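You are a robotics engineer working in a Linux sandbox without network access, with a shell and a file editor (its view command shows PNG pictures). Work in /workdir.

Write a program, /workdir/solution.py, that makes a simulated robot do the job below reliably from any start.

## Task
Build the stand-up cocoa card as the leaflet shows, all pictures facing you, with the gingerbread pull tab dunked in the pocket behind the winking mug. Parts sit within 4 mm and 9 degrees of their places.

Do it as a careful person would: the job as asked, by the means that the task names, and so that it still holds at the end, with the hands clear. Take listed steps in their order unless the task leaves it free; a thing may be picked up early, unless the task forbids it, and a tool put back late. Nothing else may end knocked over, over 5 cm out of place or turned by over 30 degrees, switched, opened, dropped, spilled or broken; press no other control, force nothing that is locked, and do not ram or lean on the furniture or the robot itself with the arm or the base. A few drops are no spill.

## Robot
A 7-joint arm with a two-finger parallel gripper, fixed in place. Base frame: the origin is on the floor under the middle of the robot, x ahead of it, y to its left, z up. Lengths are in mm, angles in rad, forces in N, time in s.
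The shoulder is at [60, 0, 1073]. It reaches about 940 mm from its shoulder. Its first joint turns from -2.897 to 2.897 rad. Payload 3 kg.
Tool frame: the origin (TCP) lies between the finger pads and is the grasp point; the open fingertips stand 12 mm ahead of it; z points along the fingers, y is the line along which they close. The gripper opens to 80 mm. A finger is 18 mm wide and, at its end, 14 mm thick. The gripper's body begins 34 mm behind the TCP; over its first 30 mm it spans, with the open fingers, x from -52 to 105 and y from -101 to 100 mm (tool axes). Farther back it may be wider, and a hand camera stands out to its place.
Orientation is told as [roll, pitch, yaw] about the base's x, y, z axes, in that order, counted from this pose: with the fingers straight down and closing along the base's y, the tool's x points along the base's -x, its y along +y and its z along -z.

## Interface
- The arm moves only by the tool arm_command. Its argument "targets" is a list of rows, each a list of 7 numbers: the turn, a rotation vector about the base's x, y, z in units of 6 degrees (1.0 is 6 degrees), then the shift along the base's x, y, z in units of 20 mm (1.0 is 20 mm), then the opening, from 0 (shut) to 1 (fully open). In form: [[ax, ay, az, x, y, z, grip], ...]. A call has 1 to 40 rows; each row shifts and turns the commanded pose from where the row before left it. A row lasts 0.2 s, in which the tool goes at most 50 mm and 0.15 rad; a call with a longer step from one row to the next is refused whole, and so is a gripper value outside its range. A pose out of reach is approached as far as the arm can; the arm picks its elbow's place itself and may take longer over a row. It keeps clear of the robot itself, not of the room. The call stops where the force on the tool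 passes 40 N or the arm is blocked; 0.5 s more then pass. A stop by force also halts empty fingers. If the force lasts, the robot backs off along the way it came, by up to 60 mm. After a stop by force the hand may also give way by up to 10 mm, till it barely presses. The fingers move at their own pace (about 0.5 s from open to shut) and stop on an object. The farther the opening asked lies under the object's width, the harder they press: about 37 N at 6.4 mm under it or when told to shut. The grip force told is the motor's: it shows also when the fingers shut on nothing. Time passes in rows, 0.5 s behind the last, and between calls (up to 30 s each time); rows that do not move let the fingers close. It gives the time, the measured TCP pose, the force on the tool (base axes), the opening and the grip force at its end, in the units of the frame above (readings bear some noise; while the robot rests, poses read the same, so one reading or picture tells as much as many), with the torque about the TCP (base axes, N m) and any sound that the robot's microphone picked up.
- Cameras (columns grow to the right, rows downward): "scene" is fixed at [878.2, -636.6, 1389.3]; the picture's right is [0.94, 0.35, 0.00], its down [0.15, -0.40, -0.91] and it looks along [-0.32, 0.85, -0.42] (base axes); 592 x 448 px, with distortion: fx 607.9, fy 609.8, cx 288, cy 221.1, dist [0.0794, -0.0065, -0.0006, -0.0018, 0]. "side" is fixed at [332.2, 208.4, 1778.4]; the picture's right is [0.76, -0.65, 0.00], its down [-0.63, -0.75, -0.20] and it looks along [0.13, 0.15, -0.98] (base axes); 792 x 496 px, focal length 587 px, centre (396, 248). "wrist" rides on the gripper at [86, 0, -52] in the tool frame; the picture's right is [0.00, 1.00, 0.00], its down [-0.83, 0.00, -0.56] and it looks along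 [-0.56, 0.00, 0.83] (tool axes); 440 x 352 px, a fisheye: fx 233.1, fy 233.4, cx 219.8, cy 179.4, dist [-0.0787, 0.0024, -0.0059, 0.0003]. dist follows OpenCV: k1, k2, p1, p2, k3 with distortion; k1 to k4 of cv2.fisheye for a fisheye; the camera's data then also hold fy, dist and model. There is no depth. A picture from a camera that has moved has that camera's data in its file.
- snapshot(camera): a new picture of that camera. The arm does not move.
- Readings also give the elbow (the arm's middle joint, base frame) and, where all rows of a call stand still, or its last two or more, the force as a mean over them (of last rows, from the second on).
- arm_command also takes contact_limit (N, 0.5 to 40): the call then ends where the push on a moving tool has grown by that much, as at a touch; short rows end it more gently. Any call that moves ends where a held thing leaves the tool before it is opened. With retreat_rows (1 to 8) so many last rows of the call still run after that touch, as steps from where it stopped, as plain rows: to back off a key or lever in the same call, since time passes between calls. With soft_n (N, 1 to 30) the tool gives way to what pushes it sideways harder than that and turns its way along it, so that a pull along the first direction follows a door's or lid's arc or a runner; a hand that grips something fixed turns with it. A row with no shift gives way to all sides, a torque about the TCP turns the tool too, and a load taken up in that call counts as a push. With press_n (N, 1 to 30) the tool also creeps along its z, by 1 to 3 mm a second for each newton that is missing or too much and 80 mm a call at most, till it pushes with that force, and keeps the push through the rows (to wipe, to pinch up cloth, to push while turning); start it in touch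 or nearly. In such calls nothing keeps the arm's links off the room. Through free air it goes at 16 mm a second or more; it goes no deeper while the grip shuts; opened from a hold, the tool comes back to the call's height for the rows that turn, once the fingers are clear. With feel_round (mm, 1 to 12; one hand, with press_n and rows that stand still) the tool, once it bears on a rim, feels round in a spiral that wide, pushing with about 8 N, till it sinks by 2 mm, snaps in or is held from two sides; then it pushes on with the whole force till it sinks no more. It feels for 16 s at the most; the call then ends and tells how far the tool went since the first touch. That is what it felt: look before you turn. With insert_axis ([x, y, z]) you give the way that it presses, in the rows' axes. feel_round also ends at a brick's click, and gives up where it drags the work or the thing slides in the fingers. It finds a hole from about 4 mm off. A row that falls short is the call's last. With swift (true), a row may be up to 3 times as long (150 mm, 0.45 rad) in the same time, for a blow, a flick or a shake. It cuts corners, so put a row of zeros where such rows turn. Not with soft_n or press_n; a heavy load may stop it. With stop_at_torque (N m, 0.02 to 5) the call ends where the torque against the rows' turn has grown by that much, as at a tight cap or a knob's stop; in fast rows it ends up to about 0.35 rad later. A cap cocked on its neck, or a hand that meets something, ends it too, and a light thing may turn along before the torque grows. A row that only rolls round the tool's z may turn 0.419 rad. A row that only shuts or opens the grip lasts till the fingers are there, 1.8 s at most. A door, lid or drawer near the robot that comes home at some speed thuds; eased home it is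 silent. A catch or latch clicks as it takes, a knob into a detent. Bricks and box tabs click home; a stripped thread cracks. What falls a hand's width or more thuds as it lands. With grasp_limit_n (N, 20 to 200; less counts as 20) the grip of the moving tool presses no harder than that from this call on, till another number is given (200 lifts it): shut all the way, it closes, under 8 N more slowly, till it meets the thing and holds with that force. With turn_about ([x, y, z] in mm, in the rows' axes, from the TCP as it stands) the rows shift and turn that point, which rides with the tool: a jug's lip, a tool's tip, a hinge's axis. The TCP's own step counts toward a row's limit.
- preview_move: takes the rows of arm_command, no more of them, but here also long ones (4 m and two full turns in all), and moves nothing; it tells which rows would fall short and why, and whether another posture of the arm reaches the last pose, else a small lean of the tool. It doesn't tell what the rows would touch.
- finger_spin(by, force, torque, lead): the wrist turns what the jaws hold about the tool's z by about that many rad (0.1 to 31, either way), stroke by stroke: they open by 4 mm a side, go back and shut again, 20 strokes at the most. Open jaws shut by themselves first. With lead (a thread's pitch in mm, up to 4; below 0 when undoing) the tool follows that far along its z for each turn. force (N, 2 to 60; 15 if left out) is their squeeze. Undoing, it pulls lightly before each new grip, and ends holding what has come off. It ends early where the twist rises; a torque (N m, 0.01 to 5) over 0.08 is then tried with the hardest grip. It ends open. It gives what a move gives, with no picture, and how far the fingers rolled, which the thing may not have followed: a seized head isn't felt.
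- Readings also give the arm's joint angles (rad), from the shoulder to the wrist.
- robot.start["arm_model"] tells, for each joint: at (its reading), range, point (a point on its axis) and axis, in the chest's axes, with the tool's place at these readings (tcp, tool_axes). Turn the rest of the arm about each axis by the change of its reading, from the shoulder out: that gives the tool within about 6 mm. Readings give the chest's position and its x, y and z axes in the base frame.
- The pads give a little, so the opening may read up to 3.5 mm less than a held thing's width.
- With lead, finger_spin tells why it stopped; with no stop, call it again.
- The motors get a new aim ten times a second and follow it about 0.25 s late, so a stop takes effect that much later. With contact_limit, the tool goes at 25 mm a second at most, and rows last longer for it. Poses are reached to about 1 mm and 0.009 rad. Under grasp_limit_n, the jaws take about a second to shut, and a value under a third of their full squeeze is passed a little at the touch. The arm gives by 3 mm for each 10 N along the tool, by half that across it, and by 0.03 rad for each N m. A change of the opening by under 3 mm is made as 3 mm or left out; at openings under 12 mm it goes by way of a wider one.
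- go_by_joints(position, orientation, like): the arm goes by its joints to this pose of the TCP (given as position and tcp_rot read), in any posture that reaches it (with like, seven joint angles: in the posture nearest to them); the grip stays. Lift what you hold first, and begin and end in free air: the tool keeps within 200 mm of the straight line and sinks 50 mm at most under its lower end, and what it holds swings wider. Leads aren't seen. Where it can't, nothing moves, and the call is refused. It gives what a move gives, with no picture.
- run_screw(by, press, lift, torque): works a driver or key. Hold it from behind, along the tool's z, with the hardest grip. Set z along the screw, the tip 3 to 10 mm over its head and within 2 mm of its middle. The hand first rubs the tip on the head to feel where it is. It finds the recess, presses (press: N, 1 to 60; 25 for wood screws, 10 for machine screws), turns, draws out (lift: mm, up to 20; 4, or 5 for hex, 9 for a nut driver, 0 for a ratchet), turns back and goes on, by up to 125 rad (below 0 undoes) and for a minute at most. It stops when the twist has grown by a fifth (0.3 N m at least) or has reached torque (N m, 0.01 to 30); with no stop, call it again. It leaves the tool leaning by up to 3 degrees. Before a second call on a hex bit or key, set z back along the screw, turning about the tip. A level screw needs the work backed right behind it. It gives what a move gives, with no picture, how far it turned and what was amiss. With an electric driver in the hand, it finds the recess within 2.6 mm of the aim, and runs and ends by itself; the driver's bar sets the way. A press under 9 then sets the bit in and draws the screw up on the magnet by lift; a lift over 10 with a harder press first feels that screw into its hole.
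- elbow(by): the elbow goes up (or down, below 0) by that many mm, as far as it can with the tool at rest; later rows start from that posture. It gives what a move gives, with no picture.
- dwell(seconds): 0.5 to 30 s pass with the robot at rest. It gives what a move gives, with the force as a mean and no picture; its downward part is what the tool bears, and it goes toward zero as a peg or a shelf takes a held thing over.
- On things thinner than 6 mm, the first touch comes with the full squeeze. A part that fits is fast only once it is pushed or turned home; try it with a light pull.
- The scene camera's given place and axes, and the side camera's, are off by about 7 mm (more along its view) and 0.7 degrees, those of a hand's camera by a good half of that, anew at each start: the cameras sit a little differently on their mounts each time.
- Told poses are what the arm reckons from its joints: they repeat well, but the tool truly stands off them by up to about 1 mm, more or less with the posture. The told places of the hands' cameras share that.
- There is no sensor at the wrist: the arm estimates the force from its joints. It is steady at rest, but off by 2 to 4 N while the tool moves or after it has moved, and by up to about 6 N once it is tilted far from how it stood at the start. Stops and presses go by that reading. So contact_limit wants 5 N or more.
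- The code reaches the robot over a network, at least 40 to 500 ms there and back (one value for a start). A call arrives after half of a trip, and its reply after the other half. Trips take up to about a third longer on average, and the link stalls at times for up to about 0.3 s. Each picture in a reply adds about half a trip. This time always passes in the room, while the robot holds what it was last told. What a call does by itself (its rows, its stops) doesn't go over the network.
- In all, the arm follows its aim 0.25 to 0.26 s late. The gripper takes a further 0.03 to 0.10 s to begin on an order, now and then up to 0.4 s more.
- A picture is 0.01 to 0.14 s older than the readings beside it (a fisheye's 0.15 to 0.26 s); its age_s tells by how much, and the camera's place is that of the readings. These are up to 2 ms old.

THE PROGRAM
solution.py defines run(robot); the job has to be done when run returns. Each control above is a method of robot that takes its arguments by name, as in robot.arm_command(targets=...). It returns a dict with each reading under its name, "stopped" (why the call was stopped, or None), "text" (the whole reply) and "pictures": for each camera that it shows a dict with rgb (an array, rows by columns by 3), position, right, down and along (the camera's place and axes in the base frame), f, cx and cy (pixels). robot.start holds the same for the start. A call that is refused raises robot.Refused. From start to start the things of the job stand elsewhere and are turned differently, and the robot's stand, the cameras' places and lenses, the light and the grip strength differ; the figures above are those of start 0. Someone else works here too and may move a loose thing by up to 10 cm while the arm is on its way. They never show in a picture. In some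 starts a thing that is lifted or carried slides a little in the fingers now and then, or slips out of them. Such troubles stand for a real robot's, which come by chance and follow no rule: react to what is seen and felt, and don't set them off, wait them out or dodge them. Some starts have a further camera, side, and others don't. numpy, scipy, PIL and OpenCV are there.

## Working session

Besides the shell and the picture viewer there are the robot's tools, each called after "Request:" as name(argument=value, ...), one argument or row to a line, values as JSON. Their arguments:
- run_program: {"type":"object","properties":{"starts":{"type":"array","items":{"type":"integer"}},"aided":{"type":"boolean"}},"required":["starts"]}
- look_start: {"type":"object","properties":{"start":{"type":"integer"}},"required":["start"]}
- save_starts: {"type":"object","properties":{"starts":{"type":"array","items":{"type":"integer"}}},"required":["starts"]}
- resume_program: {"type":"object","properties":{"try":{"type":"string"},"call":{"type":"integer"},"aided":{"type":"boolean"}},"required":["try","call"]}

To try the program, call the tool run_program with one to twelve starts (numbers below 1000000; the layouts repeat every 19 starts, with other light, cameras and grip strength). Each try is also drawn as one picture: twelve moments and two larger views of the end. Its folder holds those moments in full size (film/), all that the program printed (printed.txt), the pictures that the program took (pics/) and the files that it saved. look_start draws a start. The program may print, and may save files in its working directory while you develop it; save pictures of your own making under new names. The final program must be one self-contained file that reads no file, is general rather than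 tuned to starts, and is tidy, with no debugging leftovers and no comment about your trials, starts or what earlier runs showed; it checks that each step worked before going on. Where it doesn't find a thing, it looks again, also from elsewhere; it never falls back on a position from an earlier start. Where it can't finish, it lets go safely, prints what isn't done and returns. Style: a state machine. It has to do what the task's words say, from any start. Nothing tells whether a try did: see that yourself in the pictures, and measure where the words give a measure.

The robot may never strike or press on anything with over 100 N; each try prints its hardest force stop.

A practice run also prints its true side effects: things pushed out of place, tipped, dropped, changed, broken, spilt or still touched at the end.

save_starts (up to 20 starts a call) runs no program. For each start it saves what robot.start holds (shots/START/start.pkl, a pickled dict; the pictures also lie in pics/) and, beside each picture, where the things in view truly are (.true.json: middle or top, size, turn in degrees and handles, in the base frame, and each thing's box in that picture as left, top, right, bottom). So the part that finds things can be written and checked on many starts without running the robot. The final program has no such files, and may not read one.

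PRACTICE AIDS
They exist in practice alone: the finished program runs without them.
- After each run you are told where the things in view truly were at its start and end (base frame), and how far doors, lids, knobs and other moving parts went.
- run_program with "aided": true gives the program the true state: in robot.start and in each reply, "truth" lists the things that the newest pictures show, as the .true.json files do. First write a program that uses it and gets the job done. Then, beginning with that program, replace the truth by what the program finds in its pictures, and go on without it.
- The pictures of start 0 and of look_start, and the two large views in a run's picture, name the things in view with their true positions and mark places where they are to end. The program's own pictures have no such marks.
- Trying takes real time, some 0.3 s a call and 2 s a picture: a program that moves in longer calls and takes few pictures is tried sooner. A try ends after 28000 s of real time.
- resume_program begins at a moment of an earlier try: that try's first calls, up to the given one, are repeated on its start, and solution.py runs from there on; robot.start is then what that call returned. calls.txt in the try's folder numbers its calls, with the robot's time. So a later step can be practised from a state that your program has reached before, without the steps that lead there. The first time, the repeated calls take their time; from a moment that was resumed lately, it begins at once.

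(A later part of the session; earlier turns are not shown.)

```bash
cd /workdir && cat src/e_stray.py src/f_arm.py
```

```text
# --------------------------------------------------------------------------------------------
# Finding a part that lies loose, in any pose
# --------------------------------------------------------------------------------------------

def tones(rgb):
    """Colours as (share of red, share of green, logarithm of brightness)."""
    return np.concatenate([shares(rgb + 4), np.log(rgb.sum(axis=-1, keepdims=True) + 15)], axis=-1)


class Scene:
    """Views round a spot, with how odd each pixel's colour is for what should show there."""
    LOW, BIN, BINS = np.array([0.05, 0.05, 2.5]), np.array([0.01, 0.01, 0.15]), (80, 60, 30)

    def __init__(self, sight, views, standing):
        self.views = views
        self.cameras = [invert(sight.camera(view)) for view in views]
        self.maps = []
        for view in views:
            tone, (zones, free) = tones(view.rgb), self._expected(sight, view, standing)
            usual = np.max([self._usualness(tone, zones == zone, free) for zone in range(1, 5)], axis=0)
            oddness = np.clip(-np.log(usual / 30 + 1e-9), -0.7, 4) * (zones > 0)
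            self.maps.append(np.dstack([tone, oddness, free]).astype(np.float32) * free[..., None])

    def _usualness(self, tone, zone, free):
        """How common each pixel's tone is in a zone's own colour and its shadows; 0 off the zone."""
        bins = np.clip((tone - self.LOW) // self.BIN, 0, np.subtract(self.BINS, 1)).astype(int)
        counts, sample = np.zeros(self.BINS), zone & free
        if sample.any():
            off = tone[sample] - np.median(tone[sample], axis=0)
            hue = np.linalg.norm(off[:, :2], axis=1)
            own = hue < 3 * np.median(hue) + 0.01 + 0.1 * np.maximum(-off[:, 2], 0)
            np.add.at(counts, tuple(bins[sample][own].T), 1)
        density = gaussian_filter(counts, 0.8) / (counts.sum() + 100) / self.BIN.prod()
        return density[tuple(np.moveaxis(bins, -1, 0))] * cv2.dilate(zone.astype(np.uint8), np.ones((5, 5)))

    @staticmethod
    def _expected(sight, view, standing):
        """Which of (room, table, board, wood, base) each pixel should show, and where nothing hides it."""
        def paint(picture, to_camera, corners, value, margin=0):
            rim = np.vstack([np.linspace(a, b, 12) for a, b in zip(corners, np.roll(corners, -1, axis=0))])
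            pixels = [np.round(view.pixels(apply(to_camera, rim))).astype(np.int32)]
            cv2.fillPoly(picture, pixels, value)
            cv2.polylines(picture, pixels, True, value, 2 * margin + 1)

        def paint_blocks(picture, to_camera, blocks, value, margin=0):
            for left, right, front, back, bottom, top in blocks:
                for z in np.linspace(bottom, top, int((top - bottom) / 2) + 2):
                    paint(picture, to_camera, [(left, front, z), (right, front, z), (right, back, z),
                                               (left, back, z)], value, margin)

        camera = invert(sight.camera(view))
        zones, hid = np.zeros((2,) + view.rgb.shape[:2], np.uint8)
        for zone, blocks in enumerate(([APRON], [BOARD], FIXTURES[len(TIERS):], TIERS), 1):
            paint_blocks(zones, camera, blocks, zone)
        for part in standing:
            for v in part.faces:
                paint(hid, camera @ part.pose, np.insert(np.array(part.outline, float), 1, v, axis=1), 1, 3)
        paint_blocks(hid, invert(sight.eye), hand_blocks(view.opening)[:-1], 1, 3)
        everywhere = mesh(*map(np.arange, zones.shape))[..., ::-1]
        return zones, view.shows(everywhere) & (hid == 0)

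    def sample(self, k, points, blur=0):
        """(Tones, oddness, whether free to see) of a view at a two-dimensional array of points."""
        pixels = self.views[k].pixels(apply(self.cameras[k], points)).astype(np.float32)
        found = np.dstack([cv2.remap(np.ascontiguousarray(layers), pixels, None, cv2.INTER_LINEAR)
                           for layers in (self.maps[k][..., :3], self.maps[k][..., 3:])])
        return found[..., :3] / np.maximum(found[..., 4:], 1e-3), found[..., 3], found[..., 4]

    def odd_spots(self, near, reach, count=4):
        """The middles of the largest lumps of space that look odd from all sides."""
        span = np.arange(-reach, reach + 1, 3)
        cells = mesh(near[0] + span, near[1] + span, np.arange(-10, 100, 3))
        flat = cells.reshape(len(span), -1, 3)
        _, oddness, free = zip(*(self.sample(k, flat) for k in range(len(self.views))))
        agreed = np.clip(np.where(np.array(free) > 0.9, oddness, 4).min(axis=0), 0, 3) * (np.sum(free, axis=0) > 1.9)
        above = cells[..., 2] - ground(cells)
        lumps = gaussian_filter(agreed.reshape(above.shape) * (above > 0) / (1 + (above / 50) ** 2), 2.5, mode="constant")
        spots = []
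        for _ in range(count):
            spots.append(cells[np.unravel_index(lumps.argmax(), lumps.shape)])
            lumps[np.linalg.norm(cells - spots[-1], axis=-1) < 25] = 0
        return spots


class Looks:
    """How a part looks from its front and from its back: tones at points all over it."""

    def __init__(self, part, spacing, strictness):
        points = part.spread(spacing)
        picture = cv2.GaussianBlur(part.face[0], None, max(spacing / 4, 0.4) / GRAIN)
        cells = np.round((np.maximum(points[:, ::2], (-np.inf, 2)) - (part.bounds[0][0], 0)) / GRAIN).astype(int)
        self.front = tones(picture[cells[:, 0], cells[:, 1]])
        self.back = np.tile(np.r_[COLOURS["pale"], np.percentile(self.front[:, 2], 85)], (len(points), 1))
        self.on_tab = points[:, 2] < 0
        if part.host is None:
            self.front[self.on_tab] = self.back[0]
        thick = part.covers(points[:, ::2], part.pocket) if part.pocket else np.ones(len(points), bool)
        if part.pocket:
            self.back[thick] = np.r_[COLOURS["red"], np.median(self.front[:, 2])]
        self.points = points - part.middle
        self.depth = thick * (part.thickness - 2)
        self.tolerance = np.array([0.05, 0.04, 0.35 / strictness])

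    def evidence(self, scene, places, rotations):
        """How well the views bear out the part's middle being at each pose, and how much they'd see of it."""
        fronts = self.points @ rotations.transpose(0, 2, 1) + places[:, None]
        backs = fronts + self.depth[:, None] * rotations[:, None, :, 1]
        above = np.minimum(fronts[..., 2], backs[..., 2]) - ground(fronts)
        slotted = self.on_tab & (above < -1) & (fronts[..., 2] > 2) & (rotations[:, 2:, 2] > 0.95)
        total = shown = 0
        for k, camera in enumerate(scene.cameras):
            way = invert(camera)[:3, 3] - places
            facing = -(way * rotations[:, :, 1]).sum(axis=1) / np.linalg.norm(way, axis=1)
            from_front, weight = facing[:, None, None] > 0, (np.abs(facing) + 0.05) / len(scene.cameras)
            seen, oddness, free = scene.sample(k, np.where(from_front, fronts, backs))
            oddness, free = oddness * ~slotted, free * ~slotted
            off = seen - np.where(from_front, self.front, self.back)
            lighting = (off[..., 2] * free).sum(axis=1) / (free.sum(axis=1) + 1e-3)
            off[..., 2] -= np.clip(lighting, -0.5, 1.3)[:, None]
            unlike = np.minimum(off ** 2 @ self.tolerance ** -2 / 2, 3)
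            total, shown = total + (oddness - unlike * free).mean(axis=1) * weight, shown + free.mean(axis=1) * weight
        sunk, afloat = (np.maximum(0.5 - above, 0) * ~slotted).mean(axis=1), np.clip(above.min(axis=1) - 3, 0, 4)
        return total - sunk - 0.1 * afloat - 0.03 * np.clip(above.mean(axis=1), 0, 5), shown


def find_loose(scene, part, near, likely):
    """The pose of a loose part round a spot, and the evidence for it.

    Where the views leave it open which way round the part lies, the likely pose decides.
    """
    chance = np.random.default_rng(0)

    def refine(looks, places, rotations, keep, spreads, tries=24):
        for spread in spreads:
            moves = chance.normal(size=(len(places), tries, 6)) * spread * chance.random((len(places), tries, 1))
            moves[:, 0] = 0
            swings = Rotation.from_rotvec(moves[..., 3:].reshape(-1, 3) / 20).as_matrix()
            places = (places[:, None] + moves[..., :3]).reshape(-1, 3)
            rotations = swings @ np.repeat(rotations, tries, axis=0)
            scores = looks.evidence(scene, places, rotations)[0] + 0.04 * (rotations * likely[:3, :3]).sum(axis=(1, 2))
            best = scores.reshape(-1, tries).argmax(axis=1) + tries * np.arange(len(moves))
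            places, rotations, scores = places[best], rotations[best], scores[best]
        best = np.argsort(-scores)[:keep]
        return places[best], rotations[best]

    size = np.sqrt(len(part.spread(1)))
    rough, fine = Looks(part, size / 9, 1.0), Looks(part, size / 24, 1.6)
    starts = []
    for spot in scene.odd_spots(near, 110):
        rotations = Rotation.random(3000, random_state=chance).as_matrix()
        rotations[:600] = turn("x", chance.uniform(-100, 100, (600, 1))) @ likely[:3, :3]
        there = chance.choice(rough.points, len(rotations)) * chance.uniform(0, 0.8, (len(rotations), 1))
        places = spot + chance.normal(0, 2, there.shape) - np.einsum("nij,nj->ni", rotations, there)
        best = np.argsort(-rough.evidence(scene, places, rotations)[0])[:30]
        starts.append((places[best], rotations[best]))
    places, rotations = refine(rough, *map(np.concatenate, zip(*starts)), 30, [6, 5, 4, 4, 3, 3])
    places, rotations = refine(rough, places, rotations, 3, [4, 3, 3, 2, 2, 2])
    flips = np.array([np.eye(3)] + [turn(axis, 180) for axis in "xyz"])
    places, rotations = np.repeat(places, 4, axis=0), (rotations[:, None] @ flips).reshape(-1, 3, 3)
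    places, rotations = refine(fine, places, rotations, 4, np.geomspace(3, 1, 10))
    places, rotations = refine(fine, places, rotations, 1, np.geomspace(2, 0.3, 16))
    evidence, shown = fine.evidence(scene, places, rotations)
    return pose(places[0], rotations[0]) @ pose(-part.middle), (evidence[0] + 0.1) / (shown[0] + 0.1)


def find_table_edge(sight, views, u):
    """The v of the table's front edge near this u, or None if the views don't show it."""
    vs, steps = np.arange(BOARD[2] - 110, BOARD[2] - 15, GRAIN), []
    points = mesh(u + np.r_[-70:-30:4, 34:74:4], vs, [BOARD[4]])[:, :, 0]
    for view in views:
        seen = sight.visible(view, points.reshape(-1, 3)).reshape(points.shape[:2])
        slope = gaussian_filter1d(np.log(sight.colours(view, points).sum(axis=2) + 30), 1 / GRAIN, axis=1, order=1)
        steps += [row * clear for row, clear in zip(np.abs(slope) / GRAIN, seen)]
    step = np.percentile(steps, 60, axis=0)
    return vs[0] + GRAIN * summit(step, step.argmax()) if step.max() > 0.04 else None


# --------------------------------------------------------------------------------------------
# The arm
# --------------------------------------------------------------------------------------------

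class Arm:
    """Moves the tool in straight lines between poses of the base frame."""

    def __init__(self, robot):
        self.robot = robot
        self.reading = robot.start
        self.aim = self.pose
        self.opening = self.width
        self.shoulder = np.add(robot.start["chest position"], robot.start["arm_model"]["point"][1])

    @property
    def pose(self):
        rotation = Rotation.from_euler("xyz", self.reading["tcp_rot"]).as_matrix()
        return pose(self.reading["position"], rotation @ np.diag([-1.0, 1.0, -1.0]))

    @property
    def width(self):
        return self.reading["width"]

    def move(self, target, opening=None, pace=35.0, spin=0.12, rest=0, **options):
        """Goes at pace mm and spin rad a row, then rests for some rows. Tells whether it got there."""
        if opening is not None:
            self.opening = opening
        swing = Rotation.from_matrix(target[:3, :3] @ self.aim[:3, :3].T).as_rotvec()
        shift = target[:3, 3] - self.aim[:3, 3]
        count = min(int(max(np.linalg.norm(shift) / pace, np.linalg.norm(swing) / spin)) + 1, 40 - rest)
        grip = min(self.opening / 80, 1.0)
        row = np.r_[np.degrees(swing) / 6 / count, shift / 20 / count, grip].tolist()
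        self.reading = self.robot.arm_command(targets=[row] * count + [[0] * 6 + [grip]] * rest, **options)
        astray = not options and np.linalg.norm((self.pose - target)[:3, 3]) > 3
        self.aim = self.pose if self.reading["stopped"] or astray else target
        return not self.reading["stopped"]

    def feel_in(self, way):
        """Presses lightly along a way and feels round for an opening."""
        self.move(self.aim, rest=2, press_n=4, feel_round=3, insert_axis=np.asarray(way).tolist())
        self.aim = self.pose

    def set_grip(self, opening, **options):
        self.move(self.aim, opening, rest=3, **options)

    def view(self, camera="wrist"):
        return View(self.robot.snapshot(camera=camera)["pictures"][camera], self.width)

    def slack(self, tool):
        """How many mm short of full stretch the arm is with the tool at this pose."""
        wrist = apply(tool, (0, 0, -207)) - self.shoulder
        along = wrist @ tool[:3, 2]
        return 719 - np.hypot(np.sqrt(wrist @ wrist - along ** 2) - 88, along)
```

```bash
cd /workdir && cat src/g_plan.py; sed -n 328,340p src/h_job.py
```

```text
# --------------------------------------------------------------------------------------------
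# Planning grips and ways
# --------------------------------------------------------------------------------------------

@dataclass
class Grip:
    hold: np.ndarray    # the tool's pose in the part's frame
    take_lean: float    # how the part leans as it is drawn out
    put_lean: float     # and as it is put in


@dataclass
class Stroke:
    """A move of the fingertips: they come down at the first of the poses and go through the others."""
    poses: list
    opening: float = 0.0

    @property
    def shift(self):
        return (self.poses[-1] - self.poses[0])[:3, 3]


def taking_opening(part, lean):
    """An opening that goes round the part however it rocks, for a grip at this lean."""
    askew = abs(lean if part.loose is None else lean - part.lean)
    return min(part.thickness + 7 + 2 * (part.height - part.pivot) * np.radians(6 + askew), 80)


class Room:
    """What the hand has to keep clear of, and how far the arm reaches; in the kit's frame."""

    def __init__(self, arm, kit, parts):
        self.arm, self.kit = arm, kit
        tops = [mesh(np.linspace(left, right, int((right - left) / 6) + 2),
                     np.linspace(front, back, int((back - front) / 6) + 2), [top]).reshape(-1, 3)
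                for left, right, front, back, _, top in FIXTURES]
        self.points = np.vstack(tops + [apply(part.pose, part.points()) for part in parts])

    def slack(self, tool):
        return self.arm.slack(self.kit @ tool)

    def reachable(self, tool):
        """The pose, leaned towards the robot about the fingertips if it's too far as it is."""
        for lean in range(0, 31):
            leaned = pose(tool[:3, 3], turn("x", lean) @ tool[:3, :3])
            if self.slack(leaned) > 7:
                break
        return leaned

    def clearance(self, frame, blocks):
        """How far blocks, given in a frame, stay from everything."""
        corners = apply(frame, blocks[:, list(itertools.product((0, 1), (2, 3), (4, 5)))])
        points = apply(invert(frame), self.points)
        for axis in (2, 0, 1):
            points = points[(points[:, axis] > blocks[:, 2 * axis].min() - 13)
                            & (points[:, axis] < blocks[:, 2 * axis + 1].max() + 13)]
        return min(gap(points, blocks) - 1, (corners[..., 2] - np.minimum(ground(corners), 0)).min(), 12)

    def hand_clearance(self, tool, opening, astride=False):
        """Astride lets something other than the part stand between the fingers."""
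        between = [] if astride else [(-9, 9, -opening / 2, opening / 2, -7, 12)]
        return self.clearance(tool, np.vstack([hand_blocks(opening)] + between))

    def way(self, start, end, opening, lowest, part=None, hold=None):
        """Poses to go up to, across to and down to, with the hand and the part that it holds."""
        def clear(tool):
            if part is not None:
                low, high = part.bounds
                block = [low[0], high[0], *part.faces, part.lowest - 6.5, high[1]]
                if self.clearance(tool @ invert(hold), np.array([block])) < 10:
                    return False
            return self.hand_clearance(tool, opening) > 10

        count = int(np.linalg.norm((end - start)[:3, 3]) / 15) + 8
        for height in max(start[2, 3], end[2, 3], lowest) + np.arange(0, 250, 10):
            up, over = (self.reachable(shifted(tool, (0, 0, height - tool[2, 3]))) for tool in (start, end))
            if all(clear(blend(up, over, share)) for share in np.linspace(0, 1, count)):
                break
        return [up, over, end]

    def plan_grip(self, part, goal):
        """The best grip that takes the part from where it stands to the goal, or None."""
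        def strain(tool, opening):
            slack = min(self.slack(tool), self.slack(shifted(tool, (0, 0, part.sunk + 10))))
            clearance = self.hand_clearance(tool, opening, part.rides) if slack > 4 else 0
            if clearance < 1 or not -225 < hand_yaw(tool) < 35:
                return np.inf
            return 3 * (max(14 - slack, 0) / 10) ** 2 + 3 * (max(4.5 - clearance, 0) / 3.5) ** 2

        def best_lean(hold, choices):
            best = np.inf, 0.0
            for cost, lean, where, opening in choices:
                if cost < best[0]:
                    best = min(best, (cost + strain(where @ hold, opening), lean))
            return best

        leans = [((lean / 4) ** 2, lean) for lean in np.arange(part.most_lean + 0.1)]
        puts = [(cost, lean, part.pose_at(goal, lean), part.thickness + 8) for cost, lean in leans]
        if part.loose is not None:
            leans = [((by / 12) ** 2, part.lean + by) for by in (0, 5, -5, 10, -10, 17, -17, 24, -24)
                     if abs(part.lean + by) <= max(abs(part.lean), 12)]
        takes = [(cost, lean, part.stance(lean), taking_opening(part, lean)) for cost, lean in leans]
        best_cost, best = 14.0, None
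        own = part.rim()
        for cost, hold in grip_choices(part):
            if cost >= best_cost:
                break
            if gap(apply(invert(hold), own), hand_blocks(0)[-3:]) < 4:
                continue
            taking, take_lean = best_lean(hold, takes)
            if cost + taking < best_cost:
                putting, put_lean = best_lean(hold, puts)
                if cost + taking + putting < best_cost:
                    best_cost, best = cost + taking + putting, Grip(hold, take_lean, put_lean)
        return best

    def may_stroke(self, tool, opening=0.0):
        """Whether the hand has room and reach at a pose where its fingertips are close to things."""
        blocks = hand_blocks(opening)
        blocks[:2, 5] -= 5
        return self.slack(shifted(tool, 25 * UP)) > 4 and self.clearance(tool, blocks) > 2.5

    def free_length(self, tool, way, most):
        """How far, up to the most, the shut hand can go along a way."""
        lengths = np.linspace(0, most, int(most / 8) + 2)
        free = list(itertools.takewhile(lambda length: self.may_stroke(shifted(tool, way * length)), lengths))
        return max(free, default=0.0)

    def plan_topple(self, part):
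        """A push that lays a steep part down, or else takes it off what it leans on; or None."""
        points = apply(part.pose, part.spread(3))
        high, low = points[:, 2].max() - 7, points[:, 2].min() + 5
        across = unit(part.pose[:3, 1] * (1, 1, 0))
        along = np.cross(across, UP)
        wanted = unit(np.r_[CLEARING, 0] - part.foot) / 2 - (0, 1, 0)
        for axis, level in ((across, high), (along, high), (along, (high + low) / 2), (along, low)):
            band = points[np.abs(points[:, 2] - level - 4) < 6]
            spot = np.r_[band[:, :2].mean(axis=0), level]
            ways = sorted((axis, -axis), key=lambda way: -way @ wanted)
            for way, (_, rotation) in itertools.product(ways, HAND_TURNS):
                if way @ part.pose[:3, 2] > 0.3:
                    continue    # that would only push it against what it leans on
                tool = touching(spot, rotation)
                behind = 5 - ((points[points[:, 2] > level - 2] - spot) @ way).min()
                start = shifted(tool, -way * ((tool[:3, 3] - spot) @ way + np.abs(way @ rotation) @ (9, 14, 4) + behind))
                length = behind + min(((points - spot) @ way).max() + 14, 50)
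                if self.free_length(start, way, length) == length:
                    return Stroke([start, shifted(start, way * length)])
        return None

    def plan_drag(self, part, shift, step=2):
        """A stroke that presses on a lying part and takes it as far along a shift as can be; or None.

        The part isn't drawn against anything that stands higher than it lies by more than the step.
        """
        points = apply(part.pose, part.spread(3))
        things = self.points[self.points[:, 2] > ground(self.points) + 1]
        near = cKDTree(np.vstack([things, (0, 0, 1000)]))

        def slides(way, length):
            moved = points + way * length
            rising = ground(moved) > np.maximum(points[:, 2] + step, ground(points))
            return not rising.any() and near.query(moved)[0].min() > min(near.query(points)[0].min() - 1, 3)

        def gain(way, length):
            return np.linalg.norm(shift) - np.linalg.norm(shift - way * length)

        ways = []
        for way in [unit(shift)] + [turn("z", angle)[:, 0] for angle in range(0, 360, 30)]:
            lengths = np.linspace(0, way @ shift, 30) if way @ shift > 0 else []
            free = list(itertools.takewhile(lambda length: slides(way, length), lengths))
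            ways.append((way, max(free, default=0.0)))
        turns = sorted(((cost + unsteadiness(rotation, part.pose[:3, 1]), rotation) for cost, rotation in HAND_TURNS),
                       key=lambda choice: choice[0])
        best_worth, best = min(np.linalg.norm(shift) / 8, 3), None
        for way, most in sorted(ways, key=lambda item: -gain(*item))[:4]:
            for (doubt, spot), (cost, rotation) in itertools.product(pressing_spots(part, way * most), turns):
                if gain(way, most) / (1 + doubt + cost) > best_worth:
                    start = pressing(touching(spot, rotation), points, part.thickness)
                    length = self.free_length(start, way, most)
                    if gain(way, length) / (1 + doubt + cost) > best_worth:
                        best_worth, best = gain(way, length) / (1 + doubt + cost), (start, way * length)
        return best and self.follow_ground(*best, points, part.thickness)

    def follow_ground(self, start, shift, points, thickness):
        """A drag that sinks as the part under it does, and ends soon after that drops off an edge."""
        poses, dropped = [start], 0
        for by in np.linspace(0 * shift, shift, int(np.linalg.norm(shift) / 4) + 2)[1:]:
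            level = shifted(start, by + (poses[-1] - start)[2, 3] * UP)
            tool = pressing(level, points + by, thickness)
            dropped += dropped > 0 or (level - tool)[2, 3] > 3.2
            tool = level if dropped else tool
            if dropped > 3 or not self.may_stroke(tool):
                break
            poses.append(tool)
        bends = np.abs(np.diff([tool[2, 3] for tool in poses], 2)) > 0.05
        return Stroke([start] + list(itertools.compress(poses[1:-1], bends)) + poses[-1:])

    def plan_twist(self, part, shift, angle):
        """A stroke with a finger on each end of a flat part that turns it; or None."""
        low, high = part.bounds
        length, axis = max((high[0] - low[0], 0), (high[1] - part.lowest, 2))
        opening = np.clip(length - 22, 14, 70)
        middle = apply(part.pose, part.middle + (0, np.mean(part.faces), 0)) + UP * (FINGERTIP + part.thickness / 2)
        along = np.degrees(np.arctan2(*part.pose[1::-1, axis])) - 90
        yaws = [yaw for yaw in along + np.arange(-2, 2) * 180 if -215 < yaw < 25]
        twists = [(yaw, np.clip(yaw + by, -215, 25) - yaw, by) for yaw in yaws
                  for by in np.array([angle, angle - np.sign(angle) * 360]) / 0.83]    # it lags behind
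        for yaw, twist, _ in sorted(twists, key=lambda item: abs(item[2] - item[1]) + abs(item[2]) / 10):
            poses = [hand_pose(middle + shift * share, yaw=yaw + twist * share) for share in np.linspace(0, 1, 13)]
            if all(self.may_stroke(tool, opening) for tool in poses):
                return Stroke(poses[::4], opening)
        return None


# The ways to hold the hand for a stroke, each with a cost.
HAND_TURNS = sorted((((abs(lean - 2) + abs(tilt - 1)) / 100 + abs(yaw + 80) / 1000,
                      hand_pose((0, 0, 0), tilt, lean, yaw)[:3, :3])
                     for yaw in (-90, 0, -180) for lean in (0, 15, 24, 33, -15) for tilt in (0, 15, -15)),
                    key=lambda choice: choice[0])


def unsteadiness(rotation, normal):
    """The cost of pressing on a face other than by the pads' edge; flat fingertips slip and chatter."""
    pitch, roll, _ = np.abs(normal @ rotation)
    return 3 * max(0.25 - pitch, 0) + roll


def pressing(tool, points, thickness):
    """The pose, raised or lowered till the fingertips press a part with these points on the ground."""
    borne = points[points[:, 1] > APRON[2]] - tool[:3, 3]
    corners = FINGERTIPS @ tool[:3, :3].T
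    # The unknowns are the two slopes and the height of the part's underside, and the tool's height.
    rows = np.vstack([np.insert(-borne[:, :2], [2, 2], (-1, 0), axis=1), np.insert(corners[:, :2], [2, 2], (1, -1), axis=1)])
    limits = np.r_[-ground(borne + tool[:3, 3]), corners[:, 2] - thickness]
    height = linprog((0, 0, 0, 1), rows, limits, bounds=[(-1, 1), (-1, 1), (-50, 100), (-50, 100)]).fun
    return shifted(tool, (height - tool[2, 3]) * UP)


def pressing_spots(part, shift):
    """Lists (doubt, point) on a lying part to drag it by: first where it is wide and borne, and trails."""
    own = part.spread(3)
    points = apply(part.pose, own)
    around = np.linalg.norm(own[:, None] - own, axis=2) < 7
    doubts = (2 * (1 - around.sum(axis=1) / around.sum(axis=1).max()) + points @ unit(shift) / 60
              + np.abs(points[:, 2] - ground(points)) / 8 - points[:, 2] / 30)
    doubts[points[:, 1] + min(shift[1], 0) < APRON[2] + 5] = np.inf
    chosen = []
    for k in np.argsort(doubts):
        if doubts[k] < doubts.min() + 1.5 and all(np.linalg.norm(own[k] - own[j]) > 7 for j in chosen):
            chosen.append(k)
    return [(doubts[k] - doubts.min(), points[k]) for k in chosen[:7]]


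def grip_choices(part):
    """Lists (cost, tool's pose in the part's frame): first those that hold well and stand straight."""
    low, high = part.bounds
    across = np.linspace(low[0] - 4, high[0] + 4, min(int((high[0] - low[0]) / 3) + 3, 25))
    places = mesh(across, np.arange(high[1] - 15, high[1] + 7, 1.0)).reshape(-1, 2)
    pad = mesh(np.arange(-7.5, 7.6, 1.5), [0], np.arange(-5, 11.1, 1.6)).reshape(-1, 3)
    choices = []
    for tilt in (0, 6, -6, 12, -12, 18, 24, 30, 36, 43, 50):
        spots = places[:, None] + apply(hand_pose((0, 0, 0), tilt), pad)[:, ::2]
        area, area_if_slid = (2.4 * part.covers(spots + (0, slide), part.pocket).sum(axis=1) for slide in (0, 7))
        costs = (5 * np.maximum(1 - area / 170, 0) + 3 * np.maximum(1 - area_if_slid / 110, 0)
                 + abs(tilt) / 20 + np.abs(places[:, 0]) / 60 + (high[1] - places[:, 1]) / 100)
        tips = places[:, 1] + apply(hand_pose((0, 0, 0), tilt), [(-9, 0, 12), (9, 0, 12)])[:, 2].min()
        fit = (area > 45) & (tips > 5)
        choices += [(cost, hand_pose((u, np.mean(part.faces), z), tilt))
                    for cost, (u, z) in zip(costs[fit], places[fit])]
    return sorted(choices, key=lambda choice: choice[0])


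                                    sight.kit[:2, 3], 60, sight.kit[2, 3] + np.arange(-60, 61, 5),
                                    yaw + np.arange(-6, 6.1, 1.5), 4)
        if not sight.fit_kit(views, (6, 4, 3, 2), CALIBRATING if first else FINDING_AGAIN):
            return State.LOCATE
        self.overviews = views
        return self.after_locating

    def survey(self):
        """Finds the parts that still stand in the racks."""
        def row(rack, z, offsets, back_off=0, height=112):
            u, v = np.mean(rack[:2]) + aside, np.mean(rack[2:4])
            return rack[0], rack[1], v, z, [self.look_from_front(u + du, v - back_off, height + abs(aside))
                                            for du in offsets]
```

```bash
cd /workdir && cat dev_trace.py dev_log.py dev_cfg.py dev_drop.py tr.sh ed.py build.py; ls; ls tries | tail -20
```

```text
_TR=open('trace.txt','w');_pr=print
def print(*a):
    _pr(*a,file=_TR,flush=True)
    if a and str(a[0]).startswith(('Not','Trace')): _pr(*a)
_K=turn('z',-45)
def _true(job):
    out={}
    T=LOG.truth or []
    if 'O' not in LOG.__dict__:
        S=LOG.start.get('truth')
        if not S: return out
        ref={'gingerbread man cutout':(289.5,-150),'gingerbread girl cutout':(184.6,-150),'speech bubble cutout':(289.5,-85),'folded greeting banner':(249.7,5),'snowflake cup cutout':(-200.6,-150),'dotted mug cutout':(-338.9,-70),'cream topped mug cutout':(-188.5,-70),'marshmallow cup cutout':(-331,-150)}
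        LOG.O=np.mean([np.array(t['centre'][:2]+[741])-_K@[*ref[t['name']],0] for t in S if t['name'] in ref],axis=0)
    return [(t['name'],(np.array(t['centre'])-LOG.O)@_K,t['yaw']+45,t['tilt'],np.array(t['foot_top_z'])-741,apply(invert(job.sight.kit),t['centre'])) for t in T]
def _wrap():
    look=Job.look
    def l(self):
        try: v=look(self)
        except Astray: print('! look astray',len(LOG.log)-1,LOG.agr[-1:]);raise
        p=self.part;s=''
        if p is not None and (self.holding or p.foot is not None):
            P=self.held if self.holding else p.pose
            lo,hi=p.bounds;c=apply(P,((lo[0]+hi[0])/2,0,(hi[1]+(0 if p.rides else -9.5))/2))
            key=p.name.replace('left ','').replace('right ','')
            m=sorted([t for t in _true(self) if key in t[0]],key=lambda t:np.linalg.norm(t[1]-c))
            if m: s='%s true-est %s yaw %.0f tilt %.0f'%('HELD' if self.holding else 'stand',np.round(m[0][5]-c,1),m[0][2],m[0][3])
        LOG.looks.append((len(LOG.log)-1,v.kit,v.drift,self.sight.mount_error,p and p.name,self.holding and self.grip.hold.copy()))
        print('  #%d t%.0f'%(len(LOG.log)-1,self.arm.reading['t']),np.array(LOG.agr[-2:]),np.round(self.here[:3,3],1),s);LOG.agr.clear()
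        return v
    Job.look=l
    def after(cls,n,fmt):
        f=getattr(cls,n)
        def w(self,*a,**k):
            r=f(self,*a,**k);t=fmt(self,r,*a,**k)
            if t: print(t)
            return r
        setattr(cls,n,w)
    after(Sight,'_fit',lambda s,r,*a:LOG.agr.append(r))
    after(Job,'note_lean',lambda s,r,v,p:'     lean %s %.1f'%(p.name,p.lean))
    fl=find_loose
    def f(sc,p,near,reach):
        P,e=fl(sc,p,near,reach);c=apply(P,p.middle);key=p.name.replace('left ','').replace('right ','')
        m=sorted([t for t in _true(LOG.job) if key in t[0]],key=lambda t:np.linalg.norm(t[5]-c))
        print('FOUND #%d %.2f'%(len(LOG.log)-1,e),np.round(c),'up',P[:3,2],'face',-P[:3,1],*([np.round(m[0][5]-c,1),'yaw %.0f tilt %.0f'%((m[0][2]+180)%360-180,m[0][3])] if m else []))
        LOG.found.append((len(LOG.log)-1,p.name,P,e,near,[(q.name,q.foot,q.lean,q.loose,q.face) for q in LOG.job.parts]));return P,e
    globals()['find_loose']=f
    after(Job,'stroke',lambda s,r,k,press:'STROKE %s at %s by %s twist %.0f yaw %.0f lean %.0f edge %s'%('press' if press else 'push',np.round(k.poses[0][:3,3]),np.round(k.shift),hand_yaw(k.poses[-1])-hand_yaw(k.poses[0]),hand_yaw(k.poses[0]),np.degrees(np.arcsin(k.poses[0][1,2])),s.table_edge and round(s.table_edge,1)))
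    after(Job,'steady',lambda s,r,p,l:'   steady %s %s'%(p.name,l))
    after(Job,'go',lambda s,r,t,o=None,**k:(s.holding and k.get('contact_limit') and s.goal is not None and abs(s.here[0,3])<130) and '     push left %.1f %s at %s'%(s.left,'' if r else 'STOP',np.round(apply(s.held,(0,0,s.part.lowest))-s.goal,1)[:2]) or (not r and not s.holding and k.get('contact_limit')!=5 and '! stopped #%d %s'%(len(LOG.log)-1,s.arm.reading['stopped'][:90])))
    after(Arm,'feel_in',lambda s,r,w:'     feel left %.1f %s'%(LOG.job.left,(s.reading['stopped'] or 'None')[17:70]))
    mf=match_face
    def m(S,v,p,b,**k):
        r=mf(S,v,p,b,**k);print('     face',p.name,r[0],'%.2f'%r[1]);return r
    globals()['match_face']=m
    step=Job.step
    def st(self,s):
        LOG.job=self
        r=step(self,s);g=self.grip
        if s is State.TAKE and g: print('TOOK',self.part.name,np.round(g.hold[:3,3],1),'tilt %.0f'%np.degrees(np.arctan2(g.hold[2,0],g.hold[0,0])),g.take_lean,g.put_lean,'w',self.arm.width,self.arm.reading['finger_force'])
        if s is State.SURVEY: print([round(float(p.foot[0]),1) for p in self.parts if p.foot is not None],self.sight.mount_error)
        if s is State.SCOOP and self.holding: print('SCOOPED',np.round(g.hold[:3,3],1),g.hold[:3,2],'w',self.arm.width)
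        if r.name in('GIVE_UP','LOCATE','HALT','SCOOP') or r is s or (r.name=='SEARCH' and s.name not in('SLIDE','TOPPLE')) or (r.name=='TAKE' and s.name!='CHOOSE'): print('! #%d'%(len(LOG.log)-1),self.part and self.part.name,s.name,'->',r.name,np.round(self.here[:3,3]))
        return r
    Job.step=st
    leave=Job.leave
    def lv(self):
        r=leave(self)
        if LOG.start.get('truth'):
            self.arm.view('scene')
            B=([t[1]*(1,1,0) for t in _true(self) if 'base' in t[0]]+[0])[0]
            for t in _true(self): print('END %-16s'%t[0][:16],np.round(t[1]-B,1),*t[2:5])
        return r
    Job.leave=lv
_wrap()
import pickle as _pickle, traceback as _tb
np.set_printoptions(precision=2,suppress=True,linewidth=200)
class _Log:
    def __init__(s,robot):
        s._r=robot;s.looks=[];s.found=[];s.agr=[];s.Refused=robot.Refused;s.start=robot.start;s.log=[('start',{},s._pack(robot.start))];s.truth=robot.start.get('truth')
    def _pack(s,r):
        r=dict(r)
        if r.get('pictures'): r['pictures']={k:dict(p,rgb=cv2.imencode('.png',np.asarray(p['rgb'],np.uint8))[1].tobytes()) for k,p in r['pictures'].items()}
        return r
    def __getattr__(s,n):
        f=getattr(s._r,n)
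        def g(**k):
            r=f(**k);s.log.append((n,k,s._pack(r)))
            if 'truth' in r and n=='snapshot': s.truth=r['truth']
            return r
        return g
_run=run
def run(robot):
    global LOG
    LOG=r=_Log(robot)
    try: _run(r)
    except Exception: print(_tb.format_exc())
    S=r.job.sight;_pickle.dump((S.kit,S.mount,S.mount_error,r.looks),open('cal.pkl','wb'))
    _pickle.dump(r.found,open('found.pkl','wb'))
    _pickle.dump(r.log,open('log.pkl','wb'))
SEED=1;ONBASE=0.15;EARLY=True;PICK=lambda r:r.sample(range(4,12),4)+[13]*(r.random()<0.5)
import random
def _drops():
    carry=Job.carry
    def c(self):
        if 'rng' not in LOG.__dict__:
            LOG.rng=random.Random(int(sum(LOG.start['position'])*10)+SEED);LOG.pick=set(PICK(LOG.rng))
        k=self.parts.index(self.part)
        if k not in LOG.pick: return carry(self)
        LOG.pick.discard(k)
        over=self.home(self.part.sunk+9,self.mouth());h=self.here
        v=min(h[1,3],-114)
        legs=[abs(h[1,3]-v),abs(h[0,3]-over[0,3]),abs(over[1,3]+114)] if self.part is not self.backdrop else [260]
        LOG.left=LOG.rng.uniform(0.02,0.98)*sum(legs)
        if LOG.rng.random()<ONBASE: LOG.left=sum(legs)-LOG.rng.uniform(0.02,0.5)*legs[-1]
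        move=self.arm.move
        def m(target,opening=None,**kw):
            a=self.arm.aim;d=np.linalg.norm((target-a)[:2,3])
            if d<LOG.left: LOG.left-=d;return move(target,opening,**kw)
            n=int(d/35)+1;row=((target-a)[:3,3]/20/n).tolist();j=int(round(LOG.left/d*n));w=(self.part.thickness+8)/80
            self.arm.reading=LOG.arm_command(targets=[[0,0,0]+row+[0.]]*max(j-1,0)+[[0,0,0]+row+[w]]*min(2,n-max(j-1,0)))
            self.arm.aim=self.arm.pose;self.arm.opening=w*80;self.arm.set_grip(w*80+4);raise Slipped
        self.arm.move=m
        try: return carry(self)
        finally: del self.arm.move
    Job.carry=c
    choose=Job.choose
    def ch(self):
        if 'pick' in LOG.__dict__ and not LOG.pick and EARLY: return State.LEAVE
        return choose(self)
    Job.choose=ch
_drops()
#!/bin/bash
# tr.sh RUN : short trace
grep -v -e '^  #' -e '^END' -e '     lean' -e '     face' -e '   steady' -e '^\[' -e 'SEARCH -> SEARCH' runs/$1/trace.txt | sed -e 's/  */ /g' -e 's/\[ /[/g' -e 's/\. /  /g' -e 's/\.\]/]/g' -e 's/  */ /g' -e 's/ edge.*//' -e 's/it sank and.*//' -e 's/ face \[[^]]*\]//' -e 's/stopped in row [0-9]*: the force on the tool//' -e 's/ as much as was.*//' -e 's/(the readings.*//' | cut -c1-130
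def sub(f,*pairs):
    s=open(f).read()
    for a,b in pairs:
        assert s.count(a)==1,(f,s.count(a),a)
        s=s.replace(a,b)
    open(f,'w').write(s)
def between(f,start,end,new):
    s=open(f).read();i=s.index(start);j=s.index(end,i) if end else len(s)
    open(f,'w').write(s[:i]+new+s[j:])
import sys,glob
dev=sys.argv[1:] 
src=''.join(open(f).read() for f in sorted(glob.glob('/workdir/src/[a-y]_*.py')))
open('/workdir/core.py','w').write(src)
open('/workdir/solution.py','w').write(src+''.join('\n\n'+open(f).read() for f in dev))
ba.py
bak
build.py
cal4.pkl
cases.pkl
core.py
dev_cfg.py
dev_drag.py
dev_drop.py
dev_ins.py
dev_log.py
dev_res.py
dev_shots.py
dev_survey.py
dev_trace.py
dev_wig.py
ds.py
ed.py
ends.py
exp5.py
fc.py
fcases
lg.py
lib.py
mkres.py
ortho.py
ov.py
ov2.py
pics
poses.pkl
rp.py
runs
shots
solution.py
src
start0
sv.pkl
t1.py
t10.py
t11.py
t12.py
t13.py
t14.py
t15.py
t16.py
t17.py
t18.py
t19.py
t2.py
t20.py
t21.py
t22.py
t23.py
t24.py
t25.py
t26.py
t27.py
t3.py
t4.py
t5.py
t6.py
t7.py
t8.py
t9.py
tb.py
tr.sh
v
x1.py
x2.py
xlib.pyls: cannot access 'tries': No such file or directory
```

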